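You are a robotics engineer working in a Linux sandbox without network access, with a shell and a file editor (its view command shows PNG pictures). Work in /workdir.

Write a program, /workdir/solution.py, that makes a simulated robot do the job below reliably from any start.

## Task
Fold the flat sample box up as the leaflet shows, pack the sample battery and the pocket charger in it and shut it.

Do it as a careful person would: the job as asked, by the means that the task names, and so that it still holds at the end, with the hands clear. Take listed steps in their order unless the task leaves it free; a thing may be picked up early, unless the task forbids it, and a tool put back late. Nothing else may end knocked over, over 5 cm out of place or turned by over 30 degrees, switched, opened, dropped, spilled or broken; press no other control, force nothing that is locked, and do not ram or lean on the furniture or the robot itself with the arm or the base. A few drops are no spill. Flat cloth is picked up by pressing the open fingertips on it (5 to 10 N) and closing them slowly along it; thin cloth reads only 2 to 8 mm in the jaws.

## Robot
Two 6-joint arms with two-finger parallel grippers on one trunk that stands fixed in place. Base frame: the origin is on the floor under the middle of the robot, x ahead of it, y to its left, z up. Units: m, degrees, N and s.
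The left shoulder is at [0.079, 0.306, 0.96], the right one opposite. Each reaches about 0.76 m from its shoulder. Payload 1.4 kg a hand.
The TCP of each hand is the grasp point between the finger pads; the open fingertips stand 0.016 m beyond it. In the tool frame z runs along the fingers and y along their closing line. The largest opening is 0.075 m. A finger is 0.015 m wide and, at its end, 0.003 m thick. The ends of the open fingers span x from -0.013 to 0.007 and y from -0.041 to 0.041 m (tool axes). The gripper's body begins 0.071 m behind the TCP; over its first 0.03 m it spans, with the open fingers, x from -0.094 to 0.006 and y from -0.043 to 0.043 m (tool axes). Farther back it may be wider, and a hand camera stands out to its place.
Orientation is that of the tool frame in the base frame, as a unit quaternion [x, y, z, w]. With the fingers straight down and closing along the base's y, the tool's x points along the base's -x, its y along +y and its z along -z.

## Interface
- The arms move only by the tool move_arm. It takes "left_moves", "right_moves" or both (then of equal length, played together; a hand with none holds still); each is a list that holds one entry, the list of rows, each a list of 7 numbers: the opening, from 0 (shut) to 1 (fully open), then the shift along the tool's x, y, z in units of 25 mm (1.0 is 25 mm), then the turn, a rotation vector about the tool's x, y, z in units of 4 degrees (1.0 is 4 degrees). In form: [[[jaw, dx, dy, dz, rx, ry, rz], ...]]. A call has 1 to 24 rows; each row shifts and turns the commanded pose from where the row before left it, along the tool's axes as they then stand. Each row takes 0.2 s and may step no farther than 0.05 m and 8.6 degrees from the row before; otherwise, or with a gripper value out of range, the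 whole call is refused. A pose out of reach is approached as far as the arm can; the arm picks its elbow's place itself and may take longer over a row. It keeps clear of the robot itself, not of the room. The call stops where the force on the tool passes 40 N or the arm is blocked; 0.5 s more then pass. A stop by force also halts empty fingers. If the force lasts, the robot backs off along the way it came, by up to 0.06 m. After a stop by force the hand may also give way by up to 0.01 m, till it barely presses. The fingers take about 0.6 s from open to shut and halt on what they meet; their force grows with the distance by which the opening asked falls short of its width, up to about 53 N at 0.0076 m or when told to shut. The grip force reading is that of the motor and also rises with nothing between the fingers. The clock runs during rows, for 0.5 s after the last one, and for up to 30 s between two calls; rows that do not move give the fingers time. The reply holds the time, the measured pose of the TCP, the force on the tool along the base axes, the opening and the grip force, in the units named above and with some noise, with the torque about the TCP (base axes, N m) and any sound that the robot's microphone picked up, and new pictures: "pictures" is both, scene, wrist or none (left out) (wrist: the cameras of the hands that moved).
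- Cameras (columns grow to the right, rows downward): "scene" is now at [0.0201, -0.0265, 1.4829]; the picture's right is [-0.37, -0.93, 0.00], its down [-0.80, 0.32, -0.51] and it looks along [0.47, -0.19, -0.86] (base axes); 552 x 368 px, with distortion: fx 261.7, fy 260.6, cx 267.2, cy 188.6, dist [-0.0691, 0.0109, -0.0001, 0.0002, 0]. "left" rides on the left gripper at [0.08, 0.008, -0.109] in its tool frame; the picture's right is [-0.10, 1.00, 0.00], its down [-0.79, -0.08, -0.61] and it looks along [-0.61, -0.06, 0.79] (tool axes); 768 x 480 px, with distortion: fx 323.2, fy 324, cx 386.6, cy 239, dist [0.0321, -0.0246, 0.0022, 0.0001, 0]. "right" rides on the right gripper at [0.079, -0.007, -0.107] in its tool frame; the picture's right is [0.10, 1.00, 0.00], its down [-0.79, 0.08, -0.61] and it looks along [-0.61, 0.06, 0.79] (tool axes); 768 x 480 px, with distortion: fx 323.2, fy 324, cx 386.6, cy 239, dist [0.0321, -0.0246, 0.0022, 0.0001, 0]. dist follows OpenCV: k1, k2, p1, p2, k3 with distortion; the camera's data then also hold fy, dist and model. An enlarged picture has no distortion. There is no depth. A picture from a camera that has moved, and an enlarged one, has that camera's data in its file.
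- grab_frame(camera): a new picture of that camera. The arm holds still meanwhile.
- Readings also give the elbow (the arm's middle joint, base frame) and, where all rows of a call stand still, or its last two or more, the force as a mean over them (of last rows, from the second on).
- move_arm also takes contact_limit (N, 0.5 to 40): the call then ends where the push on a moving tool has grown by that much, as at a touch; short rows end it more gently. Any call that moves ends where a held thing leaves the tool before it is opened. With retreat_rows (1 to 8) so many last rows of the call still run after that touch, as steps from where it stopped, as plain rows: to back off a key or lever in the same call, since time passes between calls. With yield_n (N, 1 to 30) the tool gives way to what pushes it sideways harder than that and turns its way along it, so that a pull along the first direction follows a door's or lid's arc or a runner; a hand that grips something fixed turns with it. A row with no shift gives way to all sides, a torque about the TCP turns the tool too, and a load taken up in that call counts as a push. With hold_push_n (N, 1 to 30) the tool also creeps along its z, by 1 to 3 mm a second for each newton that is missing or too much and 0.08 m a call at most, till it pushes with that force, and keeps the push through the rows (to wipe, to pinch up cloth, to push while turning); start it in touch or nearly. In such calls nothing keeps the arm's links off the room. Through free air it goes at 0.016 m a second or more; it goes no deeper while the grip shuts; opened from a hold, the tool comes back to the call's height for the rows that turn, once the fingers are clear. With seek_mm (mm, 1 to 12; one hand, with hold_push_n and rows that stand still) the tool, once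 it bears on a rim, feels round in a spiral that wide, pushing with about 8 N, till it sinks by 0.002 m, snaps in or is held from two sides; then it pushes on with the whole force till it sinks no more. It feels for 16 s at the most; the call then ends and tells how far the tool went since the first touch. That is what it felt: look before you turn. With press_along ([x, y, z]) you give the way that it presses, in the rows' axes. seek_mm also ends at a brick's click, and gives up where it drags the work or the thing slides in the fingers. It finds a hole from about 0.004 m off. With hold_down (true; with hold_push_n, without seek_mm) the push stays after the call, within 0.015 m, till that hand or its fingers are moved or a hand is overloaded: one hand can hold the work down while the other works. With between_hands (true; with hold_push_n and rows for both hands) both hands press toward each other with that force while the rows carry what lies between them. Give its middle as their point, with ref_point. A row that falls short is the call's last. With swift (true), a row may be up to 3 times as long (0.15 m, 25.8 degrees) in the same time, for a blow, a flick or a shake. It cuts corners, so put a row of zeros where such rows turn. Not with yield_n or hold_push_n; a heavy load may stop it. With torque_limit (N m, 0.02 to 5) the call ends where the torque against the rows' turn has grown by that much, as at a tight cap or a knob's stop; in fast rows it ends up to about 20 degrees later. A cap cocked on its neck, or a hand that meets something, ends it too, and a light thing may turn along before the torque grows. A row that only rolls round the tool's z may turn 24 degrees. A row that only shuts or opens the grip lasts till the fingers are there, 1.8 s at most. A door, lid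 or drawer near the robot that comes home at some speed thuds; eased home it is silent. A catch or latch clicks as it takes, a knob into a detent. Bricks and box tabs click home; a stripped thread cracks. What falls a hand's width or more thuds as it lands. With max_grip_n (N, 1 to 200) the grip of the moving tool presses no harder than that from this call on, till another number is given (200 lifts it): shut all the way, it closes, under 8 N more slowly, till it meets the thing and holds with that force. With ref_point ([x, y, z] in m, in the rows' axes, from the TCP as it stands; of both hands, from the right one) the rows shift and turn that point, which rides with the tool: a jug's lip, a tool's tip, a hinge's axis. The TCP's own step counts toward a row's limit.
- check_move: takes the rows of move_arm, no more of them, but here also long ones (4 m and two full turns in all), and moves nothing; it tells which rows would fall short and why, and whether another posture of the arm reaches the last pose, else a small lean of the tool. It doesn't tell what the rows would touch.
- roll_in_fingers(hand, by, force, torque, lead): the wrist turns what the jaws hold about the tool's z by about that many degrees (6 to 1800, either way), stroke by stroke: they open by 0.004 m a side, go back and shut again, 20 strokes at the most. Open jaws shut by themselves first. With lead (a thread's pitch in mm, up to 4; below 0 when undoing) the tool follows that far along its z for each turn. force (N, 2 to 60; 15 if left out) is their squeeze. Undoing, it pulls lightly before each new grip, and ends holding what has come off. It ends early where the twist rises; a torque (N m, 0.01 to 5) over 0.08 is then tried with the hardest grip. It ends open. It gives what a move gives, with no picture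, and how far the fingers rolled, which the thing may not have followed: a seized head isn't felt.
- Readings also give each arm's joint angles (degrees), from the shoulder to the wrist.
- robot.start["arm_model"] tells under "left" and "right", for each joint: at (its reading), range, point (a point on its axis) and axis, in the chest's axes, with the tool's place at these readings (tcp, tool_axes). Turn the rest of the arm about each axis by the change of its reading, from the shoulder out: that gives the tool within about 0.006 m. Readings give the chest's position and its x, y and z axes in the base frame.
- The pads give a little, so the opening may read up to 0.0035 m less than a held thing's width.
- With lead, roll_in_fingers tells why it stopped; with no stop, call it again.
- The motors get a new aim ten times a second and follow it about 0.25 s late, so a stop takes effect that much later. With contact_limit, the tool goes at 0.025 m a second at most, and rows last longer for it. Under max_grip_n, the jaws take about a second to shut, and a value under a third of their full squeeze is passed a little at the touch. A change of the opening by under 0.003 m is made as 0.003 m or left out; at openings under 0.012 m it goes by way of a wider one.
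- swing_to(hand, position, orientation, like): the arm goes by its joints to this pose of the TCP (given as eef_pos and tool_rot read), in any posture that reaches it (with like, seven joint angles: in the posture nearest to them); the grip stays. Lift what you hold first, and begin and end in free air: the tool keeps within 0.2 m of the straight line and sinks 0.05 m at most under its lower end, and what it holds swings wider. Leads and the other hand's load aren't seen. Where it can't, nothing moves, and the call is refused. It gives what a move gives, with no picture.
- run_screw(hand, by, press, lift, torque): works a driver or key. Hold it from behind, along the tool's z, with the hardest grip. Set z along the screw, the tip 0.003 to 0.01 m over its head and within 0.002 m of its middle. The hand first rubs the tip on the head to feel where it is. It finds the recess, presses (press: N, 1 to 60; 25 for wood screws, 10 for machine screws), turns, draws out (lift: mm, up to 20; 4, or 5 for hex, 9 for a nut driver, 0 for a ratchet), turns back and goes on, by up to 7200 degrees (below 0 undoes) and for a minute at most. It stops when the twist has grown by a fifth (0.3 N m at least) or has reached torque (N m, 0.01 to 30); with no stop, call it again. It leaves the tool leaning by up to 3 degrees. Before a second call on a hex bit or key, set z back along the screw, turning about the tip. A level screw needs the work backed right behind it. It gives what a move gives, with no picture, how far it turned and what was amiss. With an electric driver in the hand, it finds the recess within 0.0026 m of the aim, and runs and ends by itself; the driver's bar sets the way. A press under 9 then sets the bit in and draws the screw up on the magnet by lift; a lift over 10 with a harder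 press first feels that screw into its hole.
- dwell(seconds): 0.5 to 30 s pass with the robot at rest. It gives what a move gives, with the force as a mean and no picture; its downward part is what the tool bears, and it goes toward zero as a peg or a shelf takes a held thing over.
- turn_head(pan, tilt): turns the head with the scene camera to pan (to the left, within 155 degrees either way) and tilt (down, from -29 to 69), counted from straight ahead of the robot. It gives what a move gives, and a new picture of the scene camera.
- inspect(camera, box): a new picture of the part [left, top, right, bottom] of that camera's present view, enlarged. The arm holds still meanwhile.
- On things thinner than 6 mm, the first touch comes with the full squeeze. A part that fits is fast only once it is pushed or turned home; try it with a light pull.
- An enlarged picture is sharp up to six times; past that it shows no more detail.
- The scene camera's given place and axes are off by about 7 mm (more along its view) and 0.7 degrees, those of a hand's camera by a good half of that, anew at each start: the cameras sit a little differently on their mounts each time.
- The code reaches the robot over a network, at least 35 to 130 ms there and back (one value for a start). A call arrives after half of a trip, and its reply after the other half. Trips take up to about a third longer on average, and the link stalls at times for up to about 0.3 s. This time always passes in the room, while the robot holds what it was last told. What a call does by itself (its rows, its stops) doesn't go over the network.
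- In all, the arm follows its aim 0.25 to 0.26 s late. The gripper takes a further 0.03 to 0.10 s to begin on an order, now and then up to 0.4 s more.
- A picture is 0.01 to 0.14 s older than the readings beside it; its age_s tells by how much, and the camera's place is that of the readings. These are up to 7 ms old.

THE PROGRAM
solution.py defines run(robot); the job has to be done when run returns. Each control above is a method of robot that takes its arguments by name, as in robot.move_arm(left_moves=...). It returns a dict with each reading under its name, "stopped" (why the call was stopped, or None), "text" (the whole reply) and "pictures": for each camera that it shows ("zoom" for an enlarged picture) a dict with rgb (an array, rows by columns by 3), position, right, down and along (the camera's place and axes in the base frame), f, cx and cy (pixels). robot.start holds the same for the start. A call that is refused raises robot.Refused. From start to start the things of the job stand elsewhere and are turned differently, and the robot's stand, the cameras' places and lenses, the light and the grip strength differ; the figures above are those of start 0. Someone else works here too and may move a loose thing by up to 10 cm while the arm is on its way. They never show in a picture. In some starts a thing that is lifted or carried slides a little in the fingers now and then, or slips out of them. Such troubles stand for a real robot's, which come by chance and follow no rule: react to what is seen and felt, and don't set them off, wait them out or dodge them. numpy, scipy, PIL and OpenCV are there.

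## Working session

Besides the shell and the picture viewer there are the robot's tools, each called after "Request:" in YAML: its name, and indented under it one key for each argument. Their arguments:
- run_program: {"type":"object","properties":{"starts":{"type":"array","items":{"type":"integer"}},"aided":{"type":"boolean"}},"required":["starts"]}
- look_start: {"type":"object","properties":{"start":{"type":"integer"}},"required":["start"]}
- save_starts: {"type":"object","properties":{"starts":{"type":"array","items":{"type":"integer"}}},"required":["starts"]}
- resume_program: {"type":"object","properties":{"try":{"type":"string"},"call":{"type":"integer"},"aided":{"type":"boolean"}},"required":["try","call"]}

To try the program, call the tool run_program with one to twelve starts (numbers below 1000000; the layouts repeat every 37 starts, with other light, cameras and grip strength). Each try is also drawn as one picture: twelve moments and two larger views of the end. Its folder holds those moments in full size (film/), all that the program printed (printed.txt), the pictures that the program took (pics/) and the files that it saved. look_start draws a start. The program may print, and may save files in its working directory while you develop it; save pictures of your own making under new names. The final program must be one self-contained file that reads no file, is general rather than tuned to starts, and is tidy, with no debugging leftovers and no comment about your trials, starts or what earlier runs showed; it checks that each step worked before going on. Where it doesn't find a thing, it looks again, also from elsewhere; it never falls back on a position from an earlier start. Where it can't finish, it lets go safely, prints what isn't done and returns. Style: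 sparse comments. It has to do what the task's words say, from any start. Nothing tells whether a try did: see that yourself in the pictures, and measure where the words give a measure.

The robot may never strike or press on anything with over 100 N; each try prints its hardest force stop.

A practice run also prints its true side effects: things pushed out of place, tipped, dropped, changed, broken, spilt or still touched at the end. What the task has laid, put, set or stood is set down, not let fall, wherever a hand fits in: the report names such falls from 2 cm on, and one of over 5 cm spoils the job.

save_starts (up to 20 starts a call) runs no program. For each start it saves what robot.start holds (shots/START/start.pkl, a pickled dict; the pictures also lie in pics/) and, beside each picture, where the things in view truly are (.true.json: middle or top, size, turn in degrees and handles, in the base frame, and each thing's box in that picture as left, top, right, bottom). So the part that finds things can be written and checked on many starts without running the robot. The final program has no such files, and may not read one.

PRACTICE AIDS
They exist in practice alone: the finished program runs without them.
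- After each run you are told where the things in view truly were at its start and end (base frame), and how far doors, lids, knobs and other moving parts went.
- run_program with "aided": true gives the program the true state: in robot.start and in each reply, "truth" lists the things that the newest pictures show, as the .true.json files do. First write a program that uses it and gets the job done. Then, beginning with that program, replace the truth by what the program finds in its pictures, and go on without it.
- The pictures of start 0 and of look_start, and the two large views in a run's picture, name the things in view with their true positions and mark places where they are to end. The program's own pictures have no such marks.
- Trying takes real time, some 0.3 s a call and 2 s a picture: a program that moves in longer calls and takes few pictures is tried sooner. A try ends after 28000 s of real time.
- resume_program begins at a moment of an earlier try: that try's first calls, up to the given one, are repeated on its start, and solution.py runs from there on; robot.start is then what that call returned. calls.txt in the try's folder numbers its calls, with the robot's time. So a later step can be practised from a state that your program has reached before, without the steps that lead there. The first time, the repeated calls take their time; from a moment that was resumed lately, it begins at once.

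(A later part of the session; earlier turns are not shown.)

Request:
run_program:
  starts: [131,137,168,174,114,116,117,119,121,123,126,130]
  aided: true

```text
start 131: the program ran to its end; ended at 1174 s after 520 calls; force stops 0; side effects: none; picture: runs/079_start131/film.png
truly, at the start (base frame, m): flat sample box middle [0.387, -0.089, 0.741], turned -163.0 degrees; sample battery middle [0.453, 0.185, 0.748], turned -111.0 degrees; flat sample box inside top [0.387, -0.091, 0.743], turned -163.0 degrees; pocket charger middle [0.43, -0.448, 0.749], turned 77.0 degrees; flat sample box right back ear middle [0.304, -0.212, 0.741], turned to 0.0 degrees (shut 90.0, open 0.0); flat sample box right side middle [0.276, -0.123, 0.741], turned to -0.0 degrees (shut 90.0, open 0.0); flat sample box right lid wing middle [0.344, -0.301, 0.741], turned to 0.0 degrees (shut 90.0, open 0.0); flat sample box back wall middle [0.415, -0.181, 0.741], turned to -0.0 degrees (shut 90.0, open 0.0); flat sample box right front ear middle [0.249, -0.035, 0.741], turned to -0.0 degrees (shut 90.0, open 0.0); flat sample box lid middle [0.441, -0.267, 0.741], turned to -0.0 degrees (shut 90.0, open 0.0); flat sample box front wall middle [0.359, 0.002, 0.741], turned to -0.0 degrees (shut 90.0, open 0.0); flat sample box wall top middle [0.349, 0.033, 0.741], turned to -0.0 degrees (shut 90.0, open 0.0); flat sample box lid flap middle [0.467, -0.349, 0.741], turned to -0.0 degrees (shut 90.0, open 0.0); flat sample box left back ear middle [0.524, -0.144, 0.741], turned to 0.0 degrees (shut 90.0, open 0.0); flat sample box left side middle [0.497, -0.055, 0.741], turned to -0.0 degrees (shut 90.0, open 0.0); flat sample box inner wall middle [0.34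, 0.064, 0.741], turned to -0.0 degrees (shut 90.0, open 0.0)
truly, at the end (base frame, m): flat sample box middle [0.402, 0.056, 0.741], turned 179.0 degrees; sample battery middle [0.365, 0.05, 0.751], turned 178.0 degrees; flat sample box inside top [0.402, 0.054, 0.743], turned 179.0 degrees; flat sample box wall top middle [0.403, 0.119, 0.8], turned to 81.5 degrees (shut 90.0, open 0.0)
truly, parts that move: flat sample box right back ear turns from 90 (shut) to 0 (open) degrees: 0 at the start, -3 to 150.9 on the way, 89.7 at the end; flat sample box right side turns from 90 (shut) to 0 (open) degrees: -0 at the start, -0 to 135.7 on the way, 89.3 at the end; flat sample box right lid wing turns from 90 (shut) to 0 (open) degrees: 0 at the start, 0 to 151 on the way, 89.4 at the end; flat sample box back wall turns from 90 (shut) to 0 (open) degrees: -0 at the start, -0.4 to 90.4 on the way, 87.8 at the end; flat sample box right front ear turns from 90 (shut) to 0 (open) degrees: -0 at the start, -3 to 151.4 on the way, 89.8 at the end; flat sample box lid turns from 90 (shut) to 0 (open) degrees: -0 at the start, -0 to 92 on the way, 92 at the end; flat sample box front wall turns from 90 (shut) to 0 (open) degrees: -0 at the start, -0 to 92.5 on the way, 89.6 at the end; flat sample box wall top turns from 90 (shut) to 0 (open) degrees: -0 at the start, -0 to 88.2 on the way, 81.5 at the end
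The box is folded, packed and shut.
END box 0.402 -0.056 1 err(1,6,1.2) S+~90 S-~90 FE+~90 FE-~90 fr~90 top=82 in~98 BE+~83 BE-~93 bk~87 lid~93 flap~75 W+~90 W-~92 520 calls

start 137: the program ran to its end; ended at 1157 s after 487 calls; force stops 0; side effects: none; picture: runs/079_start137/film.png
truly, at the start (base frame, m): flat sample box middle [0.505, 0.079, 0.741], turned -146.0 degrees; sample battery middle [0.659, 0.36, 0.748], turned 6.0 degrees; flat sample box inside top [0.506, 0.078, 0.743], turned -146.0 degrees; pocket charger middle [0.507, -0.4, 0.749], turned 154.0 degrees; flat sample box right front ear middle [0.357, 0.093, 0.741], turned to -0.0 degrees (shut 90.0, open 0.0); flat sample box inner wall middle [0.416, 0.213, 0.741], turned to -0.0 degrees (shut 90.0, open 0.0); flat sample box wall top middle [0.434, 0.186, 0.741], turned to -0.0 degrees (shut 90.0, open 0.0); flat sample box front wall middle [0.452, 0.159, 0.741], turned to -0.0 degrees (shut 90.0, open 0.0); flat sample box right side middle [0.408, 0.015, 0.741], turned to -0.0 degrees (shut 90.0, open 0.0); flat sample box left front ear middle [0.55, 0.22, 0.741], turned to -0.0 degrees (shut 90.0, open 0.0); flat sample box right back ear middle [0.46, -0.062, 0.741], turned to 0.0 degrees (shut 90.0, open 0.0); flat sample box back wall middle [0.558, 0.0, 0.741], turned to -0.0 degrees (shut 90.0, open 0.0); flat sample box left side middle [0.601, 0.143, 0.741], turned to -0.0 degrees (shut 90.0, open 0.0); flat sample box right lid wing middle [0.524, -0.136, 0.741], turned to 0.0 degrees (shut 90.0, open 0.0)
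truly, at the end (base frame, m): flat sample box middle [0.405, 0.06, 0.741], turned -179.0 degrees; sample battery middle [0.372, 0.057, 0.751], turned 0.0 degrees; flat sample box wall top middle [0.405, 0.124, 0.8], turned to 80.6 degrees (shut 90.0, open 0.0); flat sample box front wall middle [0.405, 0.127, 0.771], turned to 89.6 degrees (shut 90.0, open 0.0)
truly, parts that move: flat sample box right front ear turns from 90 (shut) to 0 (open) degrees: -0 at the start, -2.8 to 151.2 on the way, 89.6 at the end; flat sample box inner wall turns from 90 (shut) to 0 (open) degrees: -0 at the start, -0 to 110.6 on the way, 98.7 at the end; flat sample box wall top turns from 90 (shut) to 0 (open) degrees: -0 at the start, -0.1 to 96.4 on the way, 80.6 at the end; flat sample box front wall turns from 90 (shut) to 0 (open) degrees: -0 at the start, -0 to 91.5 on the way, 89.6 at the end; flat sample box right side turns from 90 (shut) to 0 (open) degrees: -0 at the start, -0 to 135.8 on the way, 89.8 at the end; flat sample box left front ear turns from 90 (shut) to 0 (open) degrees: -0 at the start, -2.6 to 143.8 on the way, 89.6 at the end; flat sample box right back ear turns from 90 (shut) to 0 (open) degrees: 0 at the start, -2.7 to 150.5 on the way, 89.4 at the end; flat sample box back wall turns from 90 (shut) to 0 (open) degrees: -0 at the start, -0.1 to 90.4 on the way, 87.8 at the end
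The box is folded, packed and shut.
END box 0.405 -0.060 -1 err(4,1,0.8) S+~90 S-~90 FE+~90 FE-=90 fr=90 top=81 in~98 BE+~89 BE-~93 bk~87 lid~93 flap~75 W+~89 W-~90 487 calls

start 168: the program ran to its end; ended at 1179 s after 504 calls; force stops 0; side effects: none; picture: runs/079_start168/film.png
truly, at the start (base frame, m): flat sample box middle [0.387, -0.089, 0.741], turned -163.0 degrees; sample battery middle [0.453, 0.185, 0.748], turned -111.0 degrees; flat sample box inside top [0.387, -0.091, 0.743], turned -163.0 degrees; pocket charger middle [0.43, -0.448, 0.749], turned 77.0 degrees; flat sample box right lid wing middle [0.344, -0.301, 0.741], turned to 0.0 degrees (shut 90.0, open 0.0); flat sample box lid flap middle [0.467, -0.349, 0.741], turned to -0.0 degrees (shut 90.0, open 0.0); flat sample box right back ear middle [0.304, -0.212, 0.741], turned to 0.0 degrees (shut 90.0, open 0.0); flat sample box lid middle [0.441, -0.267, 0.741], turned to -0.0 degrees (shut 90.0, open 0.0); flat sample box inner wall middle [0.34, 0.064, 0.741], turned to -0.0 degrees (shut 90.0, open 0.0); flat sample box wall top middle [0.349, 0.033, 0.741], turned to -0.0 degrees (shut 90.0, open 0.0); flat sample box back wall middle [0.415, -0.181, 0.741], turned to -0.0 degrees (shut 90.0, open 0.0)
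truly, at the end (base frame, m): flat sample box middle [0.409, 0.065, 0.741], turned -179.0 degrees; sample battery middle [0.378, 0.064, 0.751], turned 179.0 degrees; flat sample box wall top middle [0.407, 0.128, 0.8], turned to 83.8 degrees (shut 90.0, open 0.0); flat sample box front wall middle [0.407, 0.131, 0.771], turned to 89.6 degrees (shut 90.0, open 0.0)
truly, parts that move: flat sample box right lid wing turns from 90 (shut) to 0 (open) degrees: 0 at the start, 0 to 150 on the way, 88.5 at the end; flat sample box lid flap turns from 90 (shut) to 0 (open) degrees: -0 at the start, -16.3 to 112.1 on the way, 87.8 at the end; flat sample box right back ear turns from 90 (shut) to 0 (open) degrees: 0 at the start, -10.1 to 151.5 on the way, 89.5 at the end; flat sample box lid turns from 90 (shut) to 0 (open) degrees: -0 at the start, -0 to 91.8 on the way, 91.8 at the end; flat sample box inner wall turns from 90 (shut) to 0 (open) degrees: -0 at the start, -0 to 96 on the way, 95.6 at the end; flat sample box wall top turns from 90 (shut) to 0 (open) degrees: -0 at the start, -0 to 96.4 on the way, 83.8 at the end; flat sample box back wall turns from 90 (shut) to 0 (open) degrees: -0 at the start, -0.5 to 90.4 on the way, 87.8 at the end; flat sample box right side turns from 90 (shut) to 0 (open) degrees: -0 at the start, -0 to 139.6 on the way, 90.1 at the end
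The box is folded, packed and shut.
END box 0.409 -0.065 -1 err(-4,8,-0.1) S+~90 S-~90 FE+~90 FE-=90 fr=90 top=84 in~98 BE+~84 BE-~93 bk~88 lid~92 flap~66 W+~89 W-~89 504 calls

start 174: the program ran to its end; ended at 1315 s after 549 calls; force stops 0; side effects: none; picture: runs/079_start174/film.png
truly, at the start (base frame, m): flat sample box middle [0.505, 0.079, 0.741], turned -146.0 degrees; sample battery middle [0.659, 0.36, 0.748], turned 6.0 degrees; flat sample box inside top [0.506, 0.078, 0.743], turned -146.0 degrees; pocket charger middle [0.507, -0.4, 0.749], turned 154.0 degrees; flat sample box right back ear middle [0.46, -0.062, 0.741], turned to 0.0 degrees (shut 90.0, open 0.0); flat sample box right side middle [0.408, 0.015, 0.741], turned to -0.0 degrees (shut 90.0, open 0.0); flat sample box right lid wing middle [0.524, -0.136, 0.741], turned to 0.0 degrees (shut 90.0, open 0.0); flat sample box right front ear middle [0.357, 0.093, 0.741], turned to -0.0 degrees (shut 90.0, open 0.0); flat sample box back wall middle [0.558, 0.0, 0.741], turned to -0.0 degrees (shut 90.0, open 0.0); flat sample box lid middle [0.608, -0.076, 0.741], turned to -0.0 degrees (shut 90.0, open 0.0); flat sample box inner wall middle [0.416, 0.213, 0.741], turned to -0.0 degrees (shut 90.0, open 0.0); flat sample box front wall middle [0.452, 0.159, 0.741], turned to -0.0 degrees (shut 90.0, open 0.0); flat sample box wall top middle [0.434, 0.186, 0.741], turned to -0.0 degrees (shut 90.0, open 0.0); flat sample box lid flap middle [0.655, -0.147, 0.741], turned to -0.0 degrees (shut 90.0, open 0.0)
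truly, at the end (base frame, m): flat sample box middle [0.406, 0.052, 0.741], turned 177.0 degrees; sample battery middle [0.369, 0.05, 0.751], turned -3.0 degrees; flat sample box inside top [0.406, 0.05, 0.743], turned 177.0 degrees; pocket charger middle [0.444, 0.047, 0.752], turned -2.0 degrees; flat sample box wall top middle [0.409, 0.115, 0.8], turned to 80.6 degrees (shut 90.0, open 0.0)
truly, parts that move: flat sample box right back ear turns from 90 (shut) to 0 (open) degrees: 0 at the start, -1.5 to 150.8 on the way, 89.4 at the end; flat sample box right side turns from 90 (shut) to 0 (open) degrees: -0 at the start, -0 to 134.8 on the way, 89.8 at the end; flat sample box right lid wing turns from 90 (shut) to 0 (open) degrees: 0 at the start, 0 to 149.9 on the way, 88.9 at the end; flat sample box right front ear turns from 90 (shut) to 0 (open) degrees: -0 at the start, -1.5 to 151.6 on the way, 89.6 at the end; flat sample box back wall turns from 90 (shut) to 0 (open) degrees: -0 at the start, -0.8 to 90.4 on the way, 88 at the end; flat sample box lid turns from 90 (shut) to 0 (open) degrees: -0 at the start, -0 to 95 on the way, 95 at the end; flat sample box inner wall turns from 90 (shut) to 0 (open) degrees: -0 at the start, -0 to 110.2 on the way, 98.6 at the end; flat sample box front wall turns from 90 (shut) to 0 (open) degrees: -0 at the start, -0 to 92.6 on the way, 89.6 at the end
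The box is folded, packed and shut.
END box 0.406 -0.052 3 err(-11,10,-1.1) S+~90 S-~90 FE+~90 FE-=90 fr~90 top=81 in~98 BE+~91 BE-~93 bk~88 lid~93 flap~74 W+~91 W-~89 549 calls

start 114: the program ran to its end; ended at 1117 s after 479 calls; force stops 0; side effects: none; picture: runs/079_start114/film.png
truly, at the start (base frame, m): flat sample box middle [0.373, -0.08, 0.741], turned -1.0 degrees; sample battery middle [0.371, 0.278, 0.748], turned -133.0 degrees; flat sample box inside top [0.373, -0.078, 0.743], turned -1.0 degrees; pocket charger middle [0.439, -0.416, 0.749], turned 152.0 degrees; flat sample box left back ear middle [0.26, 0.015, 0.741], turned to 0.0 degrees (shut 90.0, open 0.0); flat sample box left lid wing middle [0.274, 0.111, 0.741], turned to 0.0 degrees (shut 90.0, open 0.0); flat sample box back wall middle [0.375, 0.016, 0.741], turned to -0.0 degrees (shut 90.0, open 0.0); flat sample box left side middle [0.258, -0.078, 0.741], turned to -0.0 degrees (shut 90.0, open 0.0); flat sample box lid middle [0.377, 0.106, 0.741], turned to -0.0 degrees (shut 90.0, open 0.0); flat sample box lid flap middle [0.379, 0.192, 0.741], turned to -0.0 degrees (shut 90.0, open 0.0); flat sample box left front ear middle [0.256, -0.17, 0.741], turned to -0.0 degrees (shut 90.0, open 0.0); flat sample box right back ear middle [0.491, 0.011, 0.741], turned to 0.0 degrees (shut 90.0, open 0.0); flat sample box right lid wing middle [0.48, 0.108, 0.741], turned to 0.0 degrees (shut 90.0, open 0.0); flat sample box front wall middle [0.372, -0.176, 0.741], turned to -0.0 degrees (shut 90.0, open 0.0); flat sample box right side middle [0.489, -0.082, 0.741], turned to -0.0 degrees (shut 90.0, open 0.0); flat sample box wall top middle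 [0.371, -0.208, 0.741], turned to -0.0 degrees (shut 90.0, open 0.0)
truly, at the end (base frame, m): flat sample box middle [0.412, -0.043, 0.741], turned -2.0 degrees; sample battery middle [0.375, -0.039, 0.751], turned 178.0 degrees; pocket charger middle [0.446, -0.036, 0.752], turned 179.0 degrees
truly, parts that move: flat sample box left back ear turns from 90 (shut) to 0 (open) degrees: 0 at the start, -2.2 to 151.1 on the way, 89.4 at the end; flat sample box left lid wing turns from 90 (shut) to 0 (open) degrees: 0 at the start, 0 to 150.1 on the way, 88.8 at the end; flat sample box back wall turns from 90 (shut) to 0 (open) degrees: -0 at the start, -0.1 to 90.4 on the way, 87.8 at the end; flat sample box left side turns from 90 (shut) to 0 (open) degrees: -0 at the start, -0 to 135.2 on the way, 89.4 at the end; flat sample box lid turns from 90 (shut) to 0 (open) degrees: -0 at the start, -0 to 92.1 on the way, 92.1 at the end; flat sample box lid flap turns from 90 (shut) to 0 (open) degrees: -0 at the start, -14.7 to 110.3 on the way, 87.7 at the end; flat sample box left front ear turns from 90 (shut) to 0 (open) degrees: -0 at the start, -2.2 to 150.2 on the way, 89.6 at the end; flat sample box right back ear turns from 90 (shut) to 0 (open) degrees: 0 at the start, -2.4 to 150.3 on the way, 89.4 at the end
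The box is folded, packed and shut.
END box 0.412 -0.043 -2 err(14,6,0.6) S+~90 S-~90 FE+~90 FE-~90 fr~90 top~81 in~98 BE+~92 BE-~85 bk~87 lid~93 flap~88 W+~90 W-~92 479 calls

start 116: the program ran to its end; ended at 994 s after 433 calls; force stops 0; side effects: none; picture: runs/079_start116/film.png
truly, at the start (base frame, m): flat sample box middle [0.386, -0.048, 0.741], turned 0.0 degrees; sample battery middle [0.291, 0.3, 0.748], turned 130.0 degrees; flat sample box inside top [0.386, -0.047, 0.743], turned 0.0 degrees; pocket charger middle [0.467, -0.303, 0.749], turned -81.0 degrees; flat sample box inner wall middle [0.386, -0.208, 0.741], turned to -0.0 degrees (shut 90.0, open 0.0); flat sample box wall top middle [0.386, -0.177, 0.741], turned to -0.0 degrees (shut 90.0, open 0.0); flat sample box front wall middle [0.386, -0.144, 0.741], turned to -0.0 degrees (shut 90.0, open 0.0); flat sample box left front ear middle [0.271, -0.141, 0.741], turned to -0.0 degrees (shut 90.0, open 0.0); flat sample box left lid wing middle [0.282, 0.141, 0.741], turned to 0.0 degrees (shut 90.0, open 0.0); flat sample box left back ear middle [0.27, 0.044, 0.741], turned to 0.0 degrees (shut 90.0, open 0.0); flat sample box left side middle [0.27, -0.049, 0.741], turned to -0.0 degrees (shut 90.0, open 0.0); flat sample box right front ear middle [0.502, -0.141, 0.741], turned to -0.0 degrees (shut 90.0, open 0.0); flat sample box lid middle [0.386, 0.138, 0.741], turned to -0.0 degrees (shut 90.0, open 0.0); flat sample box back wall middle [0.386, 0.047, 0.741], turned to -0.0 degrees (shut 90.0, open 0.0); flat sample box right side middle [0.502, -0.048, 0.741], turned to -0.0 degrees (shut 90.0, open 0.0); flat sample box lid flap middle [0.386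, 0.224, 0.741], turned to -0.0 degrees (shut 90.0, open 0.0)
truly, at the end (base frame, m): sample battery middle [0.401, -0.061, 0.751], turned 5.0 degrees
truly, parts that move: flat sample box inner wall turns from 90 (shut) to 0 (open) degrees: -0 at the start, -0 to 95.4 on the way, 95.3 at the end; flat sample box wall top turns from 90 (shut) to 0 (open) degrees: -0 at the start, -0.1 to 96.4 on the way, 84 at the end; flat sample box front wall turns from 90 (shut) to 0 (open) degrees: -0 at the start, -0 to 91.8 on the way, 89.5 at the end; flat sample box left front ear turns from 90 (shut) to 0 (open) degrees: -0 at the start, -11.7 to 150.7 on the way, 89.6 at the end; flat sample box left lid wing turns from 90 (shut) to 0 (open) degrees: 0 at the start, 0 to 150 on the way, 88.7 at the end; flat sample box left back ear turns from 90 (shut) to 0 (open) degrees: 0 at the start, -11.7 to 151.6 on the way, 89.5 at the end; flat sample box left side turns from 90 (shut) to 0 (open) degrees: -0 at the start, -0 to 140.4 on the way, 89.9 at the end; flat sample box right front ear turns from 90 (shut) to 0 (open) degrees: -0 at the start, -0 to 150.4 on the way, 89.6 at the end
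The box is folded, packed and shut.
END box 0.436 -0.058 5 err(-7,7,0.4) S+~90 S-~90 FE+~90 FE-=90 fr~90 top~81 in~98 BE+~83 BE-~93 bk~87 lid~93 flap~75 W+~90 W-~89 433 calls

start 117: the program ran to its end; ended at 1269 s after 537 calls; force stops 0; side effects: none; picture: runs/079_start117/film.png
truly, at the start (base frame, m): flat sample box middle [0.488, -0.009, 0.741], turned -170.0 degrees; sample battery middle [0.393, 0.303, 0.748], turned -175.0 degrees; flat sample box inside top [0.488, -0.01, 0.743], turned -170.0 degrees; pocket charger middle [0.435, -0.411, 0.749], turned -16.0 degrees; flat sample box right back ear middle [0.39, -0.12, 0.741], turned to 0.0 degrees (shut 90.0, open 0.0); flat sample box right lid wing middle [0.419, -0.213, 0.741], turned to 0.0 degrees (shut 90.0, open 0.0); flat sample box right side middle [0.374, -0.029, 0.741], turned to -0.0 degrees (shut 90.0, open 0.0); flat sample box right front ear middle [0.358, 0.063, 0.741], turned to -0.0 degrees (shut 90.0, open 0.0); flat sample box back wall middle [0.505, -0.103, 0.741], turned to -0.0 degrees (shut 90.0, open 0.0); flat sample box lid middle [0.52, -0.192, 0.741], turned to -0.0 degrees (shut 90.0, open 0.0); flat sample box lid flap middle [0.535, -0.277, 0.741], turned to -0.0 degrees (shut 90.0, open 0.0); flat sample box wall top middle [0.466, 0.118, 0.741], turned to -0.0 degrees (shut 90.0, open 0.0); flat sample box front wall middle [0.472, 0.086, 0.741], turned to -0.0 degrees (shut 90.0, open 0.0); flat sample box inner wall middle [0.46, 0.149, 0.741], turned to -0.0 degrees (shut 90.0, open 0.0); flat sample box left lid wing middle [0.623, -0.177, 0.741], turned to 0.0 degrees (shut 90.0, open 0.0); flat sample box left back ear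 middle [0.618, -0.08, 0.741], turned to 0.0 degrees (shut 90.0, open 0.0)
truly, at the end (base frame, m): flat sample box middle [0.41, 0.061, 0.741], turned -179.0 degrees; sample battery middle [0.376, 0.055, 0.751], turned -180.0 degrees; flat sample box wall top middle [0.409, 0.124, 0.8], turned to 83.2 degrees (shut 90.0, open 0.0); flat sample box front wall middle [0.409, 0.127, 0.771], turned to 89.6 degrees (shut 90.0, open 0.0)
truly, parts that move: flat sample box right back ear turns from 90 (shut) to 0 (open) degrees: 0 at the start, -4.1 to 151.2 on the way, 89.5 at the end; flat sample box right lid wing turns from 90 (shut) to 0 (open) degrees: 0 at the start, 0 to 151.4 on the way, 89.6 at the end; flat sample box right side turns from 90 (shut) to 0 (open) degrees: -0 at the start, -0 to 136.6 on the way, 90.2 at the end; flat sample box right front ear turns from 90 (shut) to 0 (open) degrees: -0 at the start, -4.1 to 151.1 on the way, 89.6 at the end; flat sample box back wall turns from 90 (shut) to 0 (open) degrees: -0 at the start, -0.8 to 90.4 on the way, 87.8 at the end; flat sample box lid turns from 90 (shut) to 0 (open) degrees: -0 at the start, -0 to 92.1 on the way, 92.1 at the end; flat sample box lid flap turns from 90 (shut) to 0 (open) degrees: -0 at the start, -16.6 to 121.6 on the way, 87.7 at the end; flat sample box wall top turns from 90 (shut) to 0 (open) degrees: -0 at the start, -0.1 to 96 on the way, 83.2 at the end
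The box is folded, packed and shut.
END box 0.410 -0.061 -1 err(-11,8,0.2) S+~90 S-~90 FE+~90 FE-=90 fr=90 top=83 in~98 BE+~92 BE-~93 bk~87 lid~93 flap~75 W+~88 W-~90 537 calls

start 119: the program ran to its end; ended at 1194 s after 512 calls; force stops 0; side effects: none; picture: runs/079_start119/film.png
truly, at the start (base frame, m): flat sample box middle [0.402, -0.079, 0.741], turned 153.0 degrees; sample battery middle [0.294, 0.304, 0.748], turned 36.0 degrees; flat sample box inside top [0.401, -0.08, 0.743], turned 153.0 degrees; pocket charger middle [0.379, -0.41, 0.749], turned -65.0 degrees; flat sample box right front ear middle [0.342, 0.057, 0.741], turned to -0.0 degrees (shut 90.0, open 0.0); flat sample box left lid wing middle [0.407, -0.294, 0.741], turned to 0.0 degrees (shut 90.0, open 0.0); flat sample box lid middle [0.316, -0.244, 0.741], turned to -0.0 degrees (shut 90.0, open 0.0); flat sample box back wall middle [0.358, -0.164, 0.741], turned to -0.0 degrees (shut 90.0, open 0.0); flat sample box left back ear middle [0.462, -0.214, 0.741], turned to 0.0 degrees (shut 90.0, open 0.0); flat sample box right side middle [0.299, -0.026, 0.741], turned to -0.0 degrees (shut 90.0, open 0.0); flat sample box lid flap middle [0.277, -0.321, 0.741], turned to -0.0 degrees (shut 90.0, open 0.0); flat sample box wall top middle [0.461, 0.035, 0.741], turned to -0.0 degrees (shut 90.0, open 0.0); flat sample box front wall middle [0.446, 0.006, 0.741], turned to -0.0 degrees (shut 90.0, open 0.0); flat sample box left side middle [0.505, -0.132, 0.741], turned to -0.0 degrees (shut 90.0, open 0.0); flat sample box right lid wing middle [0.223, -0.2, 0.741], turned to 0.0 degrees (shut 90.0, open 0.0); flat sample box inner wall middle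 [0.475, 0.064, 0.741], turned to -0.0 degrees (shut 90.0, open 0.0)
truly, at the end (base frame, m): flat sample box middle [0.432, -0.03, 0.741], turned 179.0 degrees; sample battery middle [0.397, -0.033, 0.751], turned -1.0 degrees
truly, parts that move: flat sample box right front ear turns from 90 (shut) to 0 (open) degrees: -0 at the start, -7.4 to 150.6 on the way, 89.6 at the end; flat sample box left lid wing turns from 90 (shut) to 0 (open) degrees: 0 at the start, 0 to 151.4 on the way, 89.7 at the end; flat sample box lid turns from 90 (shut) to 0 (open) degrees: -0 at the start, -0.1 to 92 on the way, 92 at the end; flat sample box back wall turns from 90 (shut) to 0 (open) degrees: -0 at the start, -0.7 to 90.4 on the way, 87.8 at the end; flat sample box left back ear turns from 90 (shut) to 0 (open) degrees: 0 at the start, -2.8 to 151.4 on the way, 89.4 at the end; flat sample box right side turns from 90 (shut) to 0 (open) degrees: -0 at the start, -0 to 137.7 on the way, 90 at the end; flat sample box lid flap turns from 90 (shut) to 0 (open) degrees: -0 at the start, -15.9 to 113.6 on the way, 87.8 at the end; flat sample box wall top turns from 90 (shut) to 0 (open) degrees: -0 at the start, -0.1 to 97.4 on the way, 81 at the end
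The box is folded, packed and shut.
END box 0.432 0.030 1 err(3,-6,0.0) S+~90 S-~90 FE+~90 FE-~90 fr~90 top~81 in~98 BE+~87 BE-~85 bk~87 lid~93 flap~105 W+~90 W-~89 512 calls

start 121: the program ran to its end; ended at 1188 s after 495 calls; force stops 0; side effects: none; picture: runs/079_start121/film.png
truly, at the start (base frame, m): flat sample box middle [0.365, -0.009, 0.741], turned -34.0 degrees; sample battery middle [0.366, 0.348, 0.748], turned 95.0 degrees; flat sample box inside top [0.366, -0.008, 0.743], turned -34.0 degrees; pocket charger middle [0.393, -0.251, 0.749], turned 75.0 degrees; flat sample box front wall middle [0.311, -0.088, 0.741], turned to -0.0 degrees (shut 90.0, open 0.0); flat sample box wall top middle [0.293, -0.115, 0.741], turned to -0.0 degrees (shut 90.0, open 0.0); flat sample box inner wall middle [0.275, -0.142, 0.741], turned to -0.0 degrees (shut 90.0, open 0.0); flat sample box right front ear middle [0.408, -0.15, 0.741], turned to -0.0 degrees (shut 90.0, open 0.0); flat sample box left front ear middle [0.217, -0.021, 0.741], turned to -0.0 degrees (shut 90.0, open 0.0); flat sample box left back ear middle [0.321, 0.132, 0.741], turned to 0.0 degrees (shut 90.0, open 0.0); flat sample box right side middle [0.461, -0.074, 0.741], turned to -0.0 degrees (shut 90.0, open 0.0); flat sample box left side middle [0.269, 0.056, 0.741], turned to -0.0 degrees (shut 90.0, open 0.0); flat sample box left lid wing middle [0.385, 0.206, 0.741], turned to 0.0 degrees (shut 90.0, open 0.0); flat sample box back wall middle [0.418, 0.07, 0.741], turned to -0.0 degrees (shut 90.0, open 0.0); flat sample box lid middle [0.469, 0.145, 0.741], turned to -0.0 degrees (shut 90.0, open 0.0); flat sample box right back ear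 middle [0.512, 0.003, 0.741], turned to 0.0 degrees (shut 90.0, open 0.0)
truly, at the end (base frame, m): flat sample box middle [0.422, -0.051, 0.741], turned 1.0 degrees; sample battery middle [0.385, -0.05, 0.751], turned 1.0 degrees
truly, parts that move: flat sample box front wall turns from 90 (shut) to 0 (open) degrees: -0 at the start, -0 to 90.9 on the way, 89.6 at the end; flat sample box wall top turns from 90 (shut) to 0 (open) degrees: -0 at the start, -0.1 to 97 on the way, 83.5 at the end; flat sample box inner wall turns from 90 (shut) to 0 (open) degrees: -0 at the start, -0 to 98.4 on the way, 96 at the end; flat sample box right front ear turns from 90 (shut) to 0 (open) degrees: -0 at the start, -3.7 to 151.2 on the way, 89.6 at the end; flat sample box left front ear turns from 90 (shut) to 0 (open) degrees: -0 at the start, -2.8 to 151.7 on the way, 89.6 at the end; flat sample box left back ear turns from 90 (shut) to 0 (open) degrees: 0 at the start, -2.8 to 150.5 on the way, 89.5 at the end; flat sample box right side turns from 90 (shut) to 0 (open) degrees: -0 at the start, -0 to 136.5 on the way, 89.6 at the end; flat sample box left side turns from 90 (shut) to 0 (open) degrees: -0 at the start, -0 to 135.8 on the way, 89.7 at the end
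The box is folded, packed and shut.
END box 0.422 -0.051 1 err(4,11,-0.2) S+~90 S-~90 FE+~90 FE-~90 fr~90 top~81 in~98 BE+~88 BE-~90 bk~90 lid~91 flap~64 W+~88 W-~90 495 calls

start 123: the program ran to its end; ended at 1131 s after 486 calls; force stops 0; side effects: none; picture: runs/079_start123/film.png
truly, at the start (base frame, m): flat sample box middle [0.411, 0.025, 0.741], turned -22.0 degrees; sample battery middle [0.464, 0.4, 0.748], turned 93.0 degrees; flat sample box inside top [0.412, 0.027, 0.743], turned -22.0 degrees; pocket charger middle [0.379, -0.251, 0.749], turned 23.0 degrees; flat sample box inner wall middle [0.352, -0.123, 0.741], turned to -0.0 degrees (shut 90.0, open 0.0); flat sample box wall top middle [0.364, -0.094, 0.741], turned to -0.0 degrees (shut 90.0, open 0.0); flat sample box front wall middle [0.376, -0.064, 0.741], turned to -0.0 degrees (shut 90.0, open 0.0); flat sample box left front ear middle [0.27, -0.018, 0.741], turned to -0.0 degrees (shut 90.0, open 0.0); flat sample box left back ear middle [0.338, 0.154, 0.741], turned to 0.0 degrees (shut 90.0, open 0.0); flat sample box left side middle [0.304, 0.068, 0.741], turned to -0.0 degrees (shut 90.0, open 0.0); flat sample box right front ear middle [0.484, -0.104, 0.741], turned to -0.0 degrees (shut 90.0, open 0.0); flat sample box left lid wing middle [0.386, 0.239, 0.741], turned to 0.0 degrees (shut 90.0, open 0.0); flat sample box back wall middle [0.447, 0.114, 0.741], turned to -0.0 degrees (shut 90.0, open 0.0); flat sample box right side middle [0.519, -0.018, 0.741], turned to -0.0 degrees (shut 90.0, open 0.0); flat sample box lid middle [0.48, 0.198, 0.741], turned to -0.0 degrees (shut 90.0, open 0.0); flat sample box right back ear middle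 [0.553, 0.068, 0.741], turned to 0.0 degrees (shut 90.0, open 0.0)
truly, at the end (base frame, m): sample battery middle [0.364, -0.035, 0.751], turned 0.0 degrees; flat sample box wall top middle [0.399, -0.097, 0.8], turned to 84.1 degrees (shut 90.0, open 0.0); flat sample box front wall middle [0.399, -0.101, 0.771], turned to 89.5 degrees (shut 90.0, open 0.0)
truly, parts that move: flat sample box inner wall turns from 90 (shut) to 0 (open) degrees: -0 at the start, -0 to 95.4 on the way, 95.2 at the end; flat sample box wall top turns from 90 (shut) to 0 (open) degrees: -0 at the start, -0.1 to 97 on the way, 84.1 at the end; flat sample box front wall turns from 90 (shut) to 0 (open) degrees: -0 at the start, -0 to 90.7 on the way, 89.5 at the end; flat sample box left front ear turns from 90 (shut) to 0 (open) degrees: -0 at the start, -12.9 to 151.1 on the way, 89.6 at the end; flat sample box left back ear turns from 90 (shut) to 0 (open) degrees: 0 at the start, -12.9 to 150.9 on the way, 89.4 at the end; flat sample box left side turns from 90 (shut) to 0 (open) degrees: -0 at the start, -0 to 141 on the way, 89.4 at the end; flat sample box right front ear turns from 90 (shut) to 0 (open) degrees: -0 at the start, -3.2 to 147.1 on the way, 89.6 at the end; flat sample box left lid wing turns from 90 (shut) to 0 (open) degrees: 0 at the start, 0 to 150.9 on the way, 89.3 at the end
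The box is folded, packed and shut.
END box 0.400 -0.034 0 err(6,-17,0.0) S+~90 S-~90 FE+~90 FE-=90 fr=90 top=84 in~98 BE+~90 BE-~92 bk~90 lid~92 flap~64 W+~90 W-~89 486 calls

start 126: the program ran to its end; ended at 1121 s after 478 calls; force stops 0; side effects: none; picture: runs/079_start126/film.png
truly, at the start (base frame, m): flat sample box middle [0.437, -0.067, 0.741], turned -24.0 degrees; sample battery middle [0.47, 0.257, 0.748], turned -19.0 degrees; flat sample box inside top [0.438, -0.066, 0.743], turned -24.0 degrees; pocket charger middle [0.494, -0.391, 0.749], turned -145.0 degrees; flat sample box left front ear middle [0.294, -0.104, 0.741], turned to -0.0 degrees (shut 90.0, open 0.0); flat sample box wall top middle [0.384, -0.184, 0.741], turned to -0.0 degrees (shut 90.0, open 0.0); flat sample box inner wall middle [0.371, -0.213, 0.741], turned to -0.0 degrees (shut 90.0, open 0.0); flat sample box front wall middle [0.397, -0.154, 0.741], turned to -0.0 degrees (shut 90.0, open 0.0); flat sample box left side middle [0.332, -0.019, 0.741], turned to -0.0 degrees (shut 90.0, open 0.0); flat sample box right front ear middle [0.504, -0.199, 0.741], turned to -0.0 degrees (shut 90.0, open 0.0); flat sample box left back ear middle [0.37, 0.065, 0.741], turned to 0.0 degrees (shut 90.0, open 0.0); flat sample box back wall middle [0.477, 0.02, 0.741], turned to -0.0 degrees (shut 90.0, open 0.0); flat sample box right side middle [0.542, -0.115, 0.741], turned to -0.0 degrees (shut 90.0, open 0.0); flat sample box left lid wing middle [0.421, 0.148, 0.741], turned to 0.0 degrees (shut 90.0, open 0.0); flat sample box right back ear middle [0.581, -0.031, 0.741], turned to 0.0 degrees (shut 90.0, open 0.0); flat sample box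 lid middle [0.514, 0.102, 0.741], turned to -0.0 degrees (shut 90.0, open 0.0)
truly, at the end (base frame, m): flat sample box middle [0.412, -0.053, 0.741], turned -7.0 degrees; sample battery middle [0.377, -0.045, 0.751], turned -7.0 degrees; flat sample box wall top middle [0.404, -0.116, 0.8], turned to 82.3 degrees (shut 90.0, open 0.0); flat sample box front wall middle [0.404, -0.119, 0.771], turned to 89.6 degrees (shut 90.0, open 0.0); flat sample box inner wall middle [0.405, -0.113, 0.772], turned to 98.0 degrees (shut 90.0, open 0.0)
truly, parts that move: flat sample box left front ear turns from 90 (shut) to 0 (open) degrees: -0 at the start, -3.6 to 151.2 on the way, 89.6 at the end; flat sample box wall top turns from 90 (shut) to 0 (open) degrees: -0 at the start, -0.1 to 96.2 on the way, 82.3 at the end; flat sample box inner wall turns from 90 (shut) to 0 (open) degrees: -0 at the start, -0 to 99.1 on the way, 98 at the end; flat sample box front wall turns from 90 (shut) to 0 (open) degrees: -0 at the start, -0 to 92.9 on the way, 89.6 at the end; flat sample box left side turns from 90 (shut) to 0 (open) degrees: -0 at the start, -0 to 135.8 on the way, 90.4 at the end; flat sample box right front ear turns from 90 (shut) to 0 (open) degrees: -0 at the start, -3.3 to 137.9 on the way, 89.6 at the end; flat sample box left back ear turns from 90 (shut) to 0 (open) degrees: 0 at the start, -3.6 to 150.8 on the way, 89.5 at the end; flat sample box back wall turns from 90 (shut) to 0 (open) degrees: -0 at the start, -0.8 to 90.4 on the way, 87.9 at the end
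The box is folded, packed and shut.
END box 0.412 -0.053 -7 err(5,-6,-0.1) S+~90 S-~90 FE+~90 FE-=90 fr=90 top=82 in=98 BE+~80 BE-~92 bk~86 lid~94 flap~82 W+~89 W-~90 478 calls

start 130: the program ran to its end; ended at 1315 s after 559 calls; force stops 0; side effects: none; picture: runs/079_start130/film.png
truly, at the start (base frame, m): flat sample box middle [0.51, 0.026, 0.741], turned 24.0 degrees; sample battery middle [0.551, 0.309, 0.748], turned -118.0 degrees; flat sample box inside top [0.51, 0.028, 0.743], turned 24.0 degrees; pocket charger middle [0.405, -0.255, 0.749], turned 142.0 degrees; flat sample box left lid wing middle [0.339, 0.157, 0.741], turned to 0.0 degrees (shut 90.0, open 0.0); flat sample box left back ear middle [0.367, 0.064, 0.741], turned to 0.0 degrees (shut 90.0, open 0.0); flat sample box lid middle [0.435, 0.197, 0.741], turned to -0.0 degrees (shut 90.0, open 0.0); flat sample box back wall middle [0.472, 0.114, 0.741], turned to -0.0 degrees (shut 90.0, open 0.0); flat sample box left side middle [0.405, -0.021, 0.741], turned to -0.0 degrees (shut 90.0, open 0.0); flat sample box lid flap middle [0.4, 0.275, 0.741], turned to -0.0 degrees (shut 90.0, open 0.0); flat sample box left front ear middle [0.442, -0.105, 0.741], turned to -0.0 degrees (shut 90.0, open 0.0); flat sample box right lid wing middle [0.528, 0.241, 0.741], turned to 0.0 degrees (shut 90.0, open 0.0); flat sample box right back ear middle [0.578, 0.158, 0.741], turned to 0.0 degrees (shut 90.0, open 0.0); flat sample box front wall middle [0.549, -0.061, 0.741], turned to -0.0 degrees (shut 90.0, open 0.0); flat sample box right side middle [0.616, 0.073, 0.741], turned to -0.0 degrees (shut 90.0, open 0.0); flat sample box wall top middle [0.562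, -0.091, 0.741], turned to -0.0 degrees (shut 90.0, open 0.0)
truly, at the end (base frame, m): flat sample box middle [0.4, -0.049, 0.741], turned -1.0 degrees; sample battery middle [0.364, -0.048, 0.751], turned -1.0 degrees; flat sample box wall top middle [0.399, -0.113, 0.8], turned to 83.0 degrees (shut 90.0, open 0.0)
truly, parts that move: flat sample box left lid wing turns from 90 (shut) to 0 (open) degrees: 0 at the start, 0 to 150.8 on the way, 89.1 at the end; flat sample box left back ear turns from 90 (shut) to 0 (open) degrees: 0 at the start, -3 to 151.2 on the way, 89.4 at the end; flat sample box lid turns from 90 (shut) to 0 (open) degrees: -0 at the start, -0 to 91.9 on the way, 91.9 at the end; flat sample box back wall turns from 90 (shut) to 0 (open) degrees: -0 at the start, -1 to 90.4 on the way, 87.8 at the end; flat sample box left side turns from 90 (shut) to 0 (open) degrees: -0 at the start, -0 to 135.9 on the way, 89.4 at the end; flat sample box lid flap turns from 90 (shut) to 0 (open) degrees: -0 at the start, -15.4 to 113.8 on the way, 87.9 at the end; flat sample box left front ear turns from 90 (shut) to 0 (open) degrees: -0 at the start, -3 to 149.7 on the way, 89.6 at the end; flat sample box right lid wing turns from 90 (shut) to 0 (open) degrees: 0 at the start, 0 to 150.7 on the way, 88.9 at the end
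The box is folded, packed and shut.
END box 0.400 -0.049 -1 err(4,-1,-0.3) S+~90 S-~90 FE+~90 FE-=90 fr~90 top=83 in~98 BE+~81 BE-~89 bk~87 lid~93 flap~91 W+~89 W-~89 559 calls
```

```bash
cd /workdir; dev/sm 079; python3 -c "
from PIL import Image; print(Image.open('runs/079_start131/film.png').size)"; ls runs/079_start131 runs/079_start131/film | head -70 | tr '\n' ' '
```

```text
## 079_start114
   last: [479 1117s] see box 0.412 -0.043 -2 err(14,6,0.6) TRAY BE+~92 BE-~85 bk~87 lid~93 flap~88 W+~90 W-~92 3s | moves 8
## 079_start116
   [7 8s] agreement 0.85
   last: [433 994s] see box 0.436 -0.058 5 err(-7,7,0.4) TRAY BE+~83 BE-~93 bk~87 lid~93 flap~75 W+~90 W-~89 3s | moves 6
## 079_start117
   [530 1245s] see box 0.410 -0.061 -1 err(-10,10,0.1) TRAY BE+~92 BE-~93 bk~88 lid~84 flap=93(est 75) W+~88 W-~90 3s
   last: [537 1269s] see box 0.410 -0.061 -1 err(-11,8,0.2) TRAY BE+~92 BE-~93 bk~87 lid~93 flap~75 W+~88 W-~90 3s | moves 13
## 079_start119
   last: [512 1194s] see box 0.432 0.030 1 err(3,-6,0.0) TRAY BE+~87 BE-~85 bk~87 lid~93 flap~105 W+~90 W-~89 3s | moves 10
## 079_start121
   last: [495 1188s] see box 0.422 -0.051 1 err(4,11,-0.2) TRAY BE+~88 BE-~90 bk~90 lid~91 flap~64 W+~88 W-~90 3s | moves 9
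## 079_start123
   [479 1108s] see box 0.400 -0.034 0 err(6,-14,0.0) TRAY BE+~90 BE-~92 bk~92 lid~80 flap=94(est 76) W+~90 W-~89 4s
   last: [486 1131s] see box 0.400 -0.034 0 err(6,-17,0.0) TRAY BE+~90 BE-~92 bk~90 lid~92 flap~64 W+~90 W-~89 4s | moves 10
## 079_start126
   last: [478 1121s] see box 0.412 -0.053 -7 err(5,-6,-0.1) TRAY BE+~80 BE-~92 bk~86 lid~94 flap~82 W+~89 W-~90 6s | moves 9
## 079_start130
   last: [559 1315s] see box 0.400 -0.049 -1 err(4,-1,-0.3) TRAY BE+~81 BE-~89 bk~87 lid~93 flap~91 W+~89 W-~89 3s | moves 16
## 079_start131
   last: [520 1174s] see box 0.402 -0.056 1 err(1,6,1.2) TRAY BE+~83 BE-~93 bk~87 lid~93 flap~75 W+~90 W-~92 6s | moves 9
## 079_start137
   [403 972s] ===== packing the battery  AGAIN (prev 392) after box 0.442 -0.045 9 err(4,3,0.2) TRAY BE+~89 BE-~93 bk~23 lid=18(est 14) flap=62 W+~89 W-=90 1s
   [480 1133s] see box 0.405 -0.060 -1 err(5,3,0.4) TRAY BE+~89 BE-~93 bk~88 lid~84 flap=94(est 76) W+~89 W-~90 5s
   last: [487 1157s] see box 0.405 -0.060 -1 err(4,1,0.8) TRAY BE+~89 BE-~93 bk~87 lid~93 flap~75 W+~89 W-~90 3s | moves 10
## 079_start168
   [497 1154s] see box 0.409 -0.065 -1 err(-3,11,0.1) TRAY BE+~84 BE-~93 bk~89 lid~83 flap=94(est 74) W+~89 W-~89 9s
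   last: [504 1179s] see box 0.409 -0.065 -1 err(-4,8,-0.1) TRAY BE+~84 BE-~93 bk~88 lid~92 flap~66 W+~89 W-~89 7s | moves 9
## 079_start174
   [62 112s] learn left [-0.2 11.6 -9.1] [-0.1 -0.4  0.3] mount [-1.7 -0.6  6.1] 3 REJECTED
   [71 122s] learn left [ 3.4  7.2 -5. ] [ 0.  -0.1  0.1] mount [-1.7 -0.6  5.8] 5 REJECTED
   [433 1068s] ===== packing the battery  AGAIN (prev 418) after box 0.423 -0.097 3 err(-11,10,-0.8) TRAY BE+~91 BE-~93 bk~23 lid~16 flap=62 W+~91 W-~89 0s
   [490 1190s] ===== packing the battery  AGAIN (prev 449) after box 0.410 0.028 -90 err(-9,11,-1.4) TRAY BE+~91 BE-~93 bk~23 lid~16 flap~63 W+~91 W-~89 0s
   last: [549 1315s] see box 0.406 -0.052 3 err(-11,10,-1.1) TRAY BE+~91 BE-~93 bk~88 lid~93 flap~74 W+~91 W-~89 3s | moves 14
(1280, 1000)
runs/079_start131: calls.txt film film.png log.txt look0008.pkl look0029.pkl look0068.pkl look0083.pkl look0106.pkl look0133.pkl look0154.pkl look0167.pkl look0187.pkl look0200.pkl look0214.pkl look0228.pkl look0249.pkl look0277.pkl look0288.pkl look0302.pkl look0316.pkl look0337.pkl look0351.pkl look0361.pkl look0375.pkl look0386.pkl look0401.pkl look0415.pkl look0428.pkl look0431.pkl look0441.pkl look0477.pkl look0480.pkl look0489.pkl look0513.pkl look0520.pkl pics printed.txt solution.py states.pkl  runs/079_start131/film: 00_0s.png 01_26s.png 02_88s.png 03_138s.png 04_197s.png 05_285s.png 06_449s.png 07_627s.png 08_777s.png 09_908s.png 10_1026s.png 11_1174s.png 
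```

```bash
cd /workdir; dev/lg 079_start174 405 520 | cut -c1-220; echo; dev/lg 079_start137 385 440 | cut -c1-220; echo; dev/lg 079_start174 0 90 | cut -c1-200
```

```text
 > 0.423 -0.097 3 err(-11,10,-0.8) TRAY BE bk~23 lid~16 flap=62 W+~91 W-~89
[418 1045s] ===== packing the battery
   [420 1045s] slide_item battery [ 0.508 -0.34 ]
   [432 1068s] find battery [ 0.512 -0.335 83.   ] err(-15,8,-2) z0.748 tilt0 > 0.423 -0.097 3 err(-11,10,-0.8) TRAY BE bk~23 lid~16 flap=62 W+~91 W-~89
[433 1068s] ===== packing the battery
   [435 1068s] carry_in battery > 0.421 -0.096 3 err(-10,10,-0.4) TRAY BE bk~23 lid~16 flap=62 W+~91 W-~89
   [447 1089s] find battery [ 0.374 -0.088 93.375] err(-11,9,-1) z0.751 tilt0 > 0.421 -0.096 3 err(-10,11,-0.4) TRAY BE bk~23 lid~16 flap=62 W+~91 W-~89
[449 1089s] ===== packing the charger
   [450 1089s] move_box [  0.405   0.004 -60.   ] > 0.404 -0.011 -58 err(-9,11,-1.2) TRAY BE bk~23 lid~16 flap~63 W+~91 W-=89
   [458 1114s] move_box [  0.405   0.004 -60.   ] > 0.411 -0.002 -58 err(-9,11,-0.9) TRAY BE bk~23 lid~16 flap~63 W+~91 W-=89
   [467 1138s] move_box [  0.402   0.039 -91.375] > 0.410 0.028 -90 err(-8,11,-1.4) TRAY BE bk~23 lid~16 flap~63 W+~91 W-~89
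   [476 1164s] carry_in charger > 0.410 0.028 -90 err(-8,11,-1.4) TRAY BE bk~23 lid~16 flap~63 W+~91 W-~89
   [488 1190s] find battery [0.39  0.072 2.25 ] err(-10,11,-1) z0.751 tilt0
   [489 1190s] find charger [0.403 0.    0.   ] err(-9,9,0) z0.752 tilt0 > 0.410 0.028 -90 err(-9,11,-1.4) TRAY BE bk~23 lid~16 flap~63 W+~91 W-~89
[490 1190s] ===== packing the battery
   [491 1190s] move_box [ 0.4   -0.048  0.   ] > 0.409 -0.047 2 err(-11,11,-0.7) TRAY BE bk~23 lid=16 flap=62 W+~91 W-=89
   [504 1215s] find battery [ 0.366 -0.048 94.125] err(-10,9,-1) z0.751 tilt0
   [504 1215s] carry_in battery > 0.407 -0.047 3 err(-11,11,-0.4) TRAY BE bk~23 lid=16 flap=62 W+~91 W-=89
   [516 1234s] find battery [ 0.359 -0.035 92.625] err(-10,10,-0) z0.751 tilt0
   [517 1234s] find charger [ 0.435 -0.032 91.125] err(-9,10,-1) z0.752 tilt0 > 0.407 -0.047 3 err(-11,11,-0.4) TRAY BE bk~23 lid=16 flap=62 W+~91 W-=89
[518 1234s] ===== tucking the flap in


 > 0.442 -0.045 9 err(4,3,0.2) TRAY BE bk~23 lid=18(est 14) flap=62 W+~89 W-=90
[392 954s] ===== packing the battery
   [394 954s] slide_item battery [ 0.508 -0.34 ]
   [402 972s] find battery [ 0.51  -0.336 84.5  ] err(4,3,0) z0.748 tilt0 > 0.442 -0.045 9 err(4,3,0.2) TRAY BE bk~23 lid=18(est 14) flap=62 W+~89 W-=90
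[403 972s] ===== packing the battery
   [405 972s] carry_in battery > 0.442 -0.045 9 err(5,3,0.2) TRAY BE bk~23 lid=18(est 14) flap=62 W+~89 W-=90
   [417 993s] find battery [ 0.414 -0.045 98.5  ] err(4,2,-0) z0.751 tilt0 > 0.442 -0.045 9 err(4,3,0.0) TRAY BE bk~23 lid=18(est 14) flap=62 W+~89 W-=90
[419 993s] ===== packing the charger
   [420 993s] move_box [  0.43    0.042 -75.   ] > 0.427 0.035 -75 err(4,4,0.0) TRAY BE bk~23 lid~14 flap~66 W+~89 W-~90
   [431 1021s] carry_in charger


 > 0.505 -0.079 -34 err(-11,8,-0.5) 
   [10 7s] find battery [ 0.644 -0.353 81.5  ] err(-15,7,-2) z0.748 tilt0
   [12 7s] find charger [  0.502   0.409 117.375] err(-5,9,1) z0.749 tilt0
[13 7s] ===== the calibration
   [16 12s] learn left [-19.2  -8.1  12.8] [-1.6  3.7  2.7] mount [10.3 -5.  -5.6] 1 
   [19 15s] learn left [  9.2   2.4 -10.4] [-1.2 -0.5  0. ] mount [ 4.1 -2.8  0.5] 2 
   [23 24s] learn right [-6.1 12.8  0.9] [0.1 1.1 3. ] mount [ 6.6 -1.4 -1.2] 1 
   [26 27s] learn right [-4.7  5.8 -1. ] [ 0.   1.5 -0.1] mount [ 7.1 -0.9 -1.3] 2  > 0.505 -0.079 -34 err(-11,8,-0.5) 
[28 31s] ===== the calibration
   [30 31s] move_box [  0.4    -0.053 -17.5  ] > 0.437 -0.064 -22 err(-10,9,-0.4) 
   [44 71s] move_box [  0.4    -0.053 -17.5  ] > 0.419 -0.062 -18 err(-11,9,-1.0) 
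   [62 112s] learn left [-0.2 11.6 -9.1] [-0.1 -0.4  0.3] mount [-1.7 -0.6  6.1] 3 REJECTED
   [65 115s] learn left [ 1.4  6.5 -3.4] [ 0.9 -0.7  0.2] mount [-1.3 -0.5  5.9] 4 
   [68 120s] learn left [-0.6  4.  -4.2] [-0.7 -0.5  0.6] mount [-1.3 -0.5  5.9] 4 
   [71 122s] learn left [ 3.4  7.2 -5. ] [ 0.  -0.1  0.1] mount [-1.7 -0.6  5.8] 5 REJECTED
   [74 124s] learn left [ 4.2  5.1 -4.6] [ 0.4 -0.2  0.1] mount [-1.7 -0.6  5.8] 5 
   [78 132s] learn right [-3.2 -0.1 -0.8] [-0.1 -0.2  0.3] mount [ 7.4 -0.4 -1.5] 3 
   [81 136s] learn right [ 0.4 -1.  -0.9] [ 0.2 -0.2  0.1] mount [ 7.5 -0.3 -1.3] 4 
   [84 140s] learn right [-0.5 -0.8  0.8] [-0.1  0.2 -0.2] mount [ 7.4 -0.2 -1.5] 5  > 0.419 -0.062 -18 err(-11,9,-1.0) 
[86 144s] ===== the far side
```

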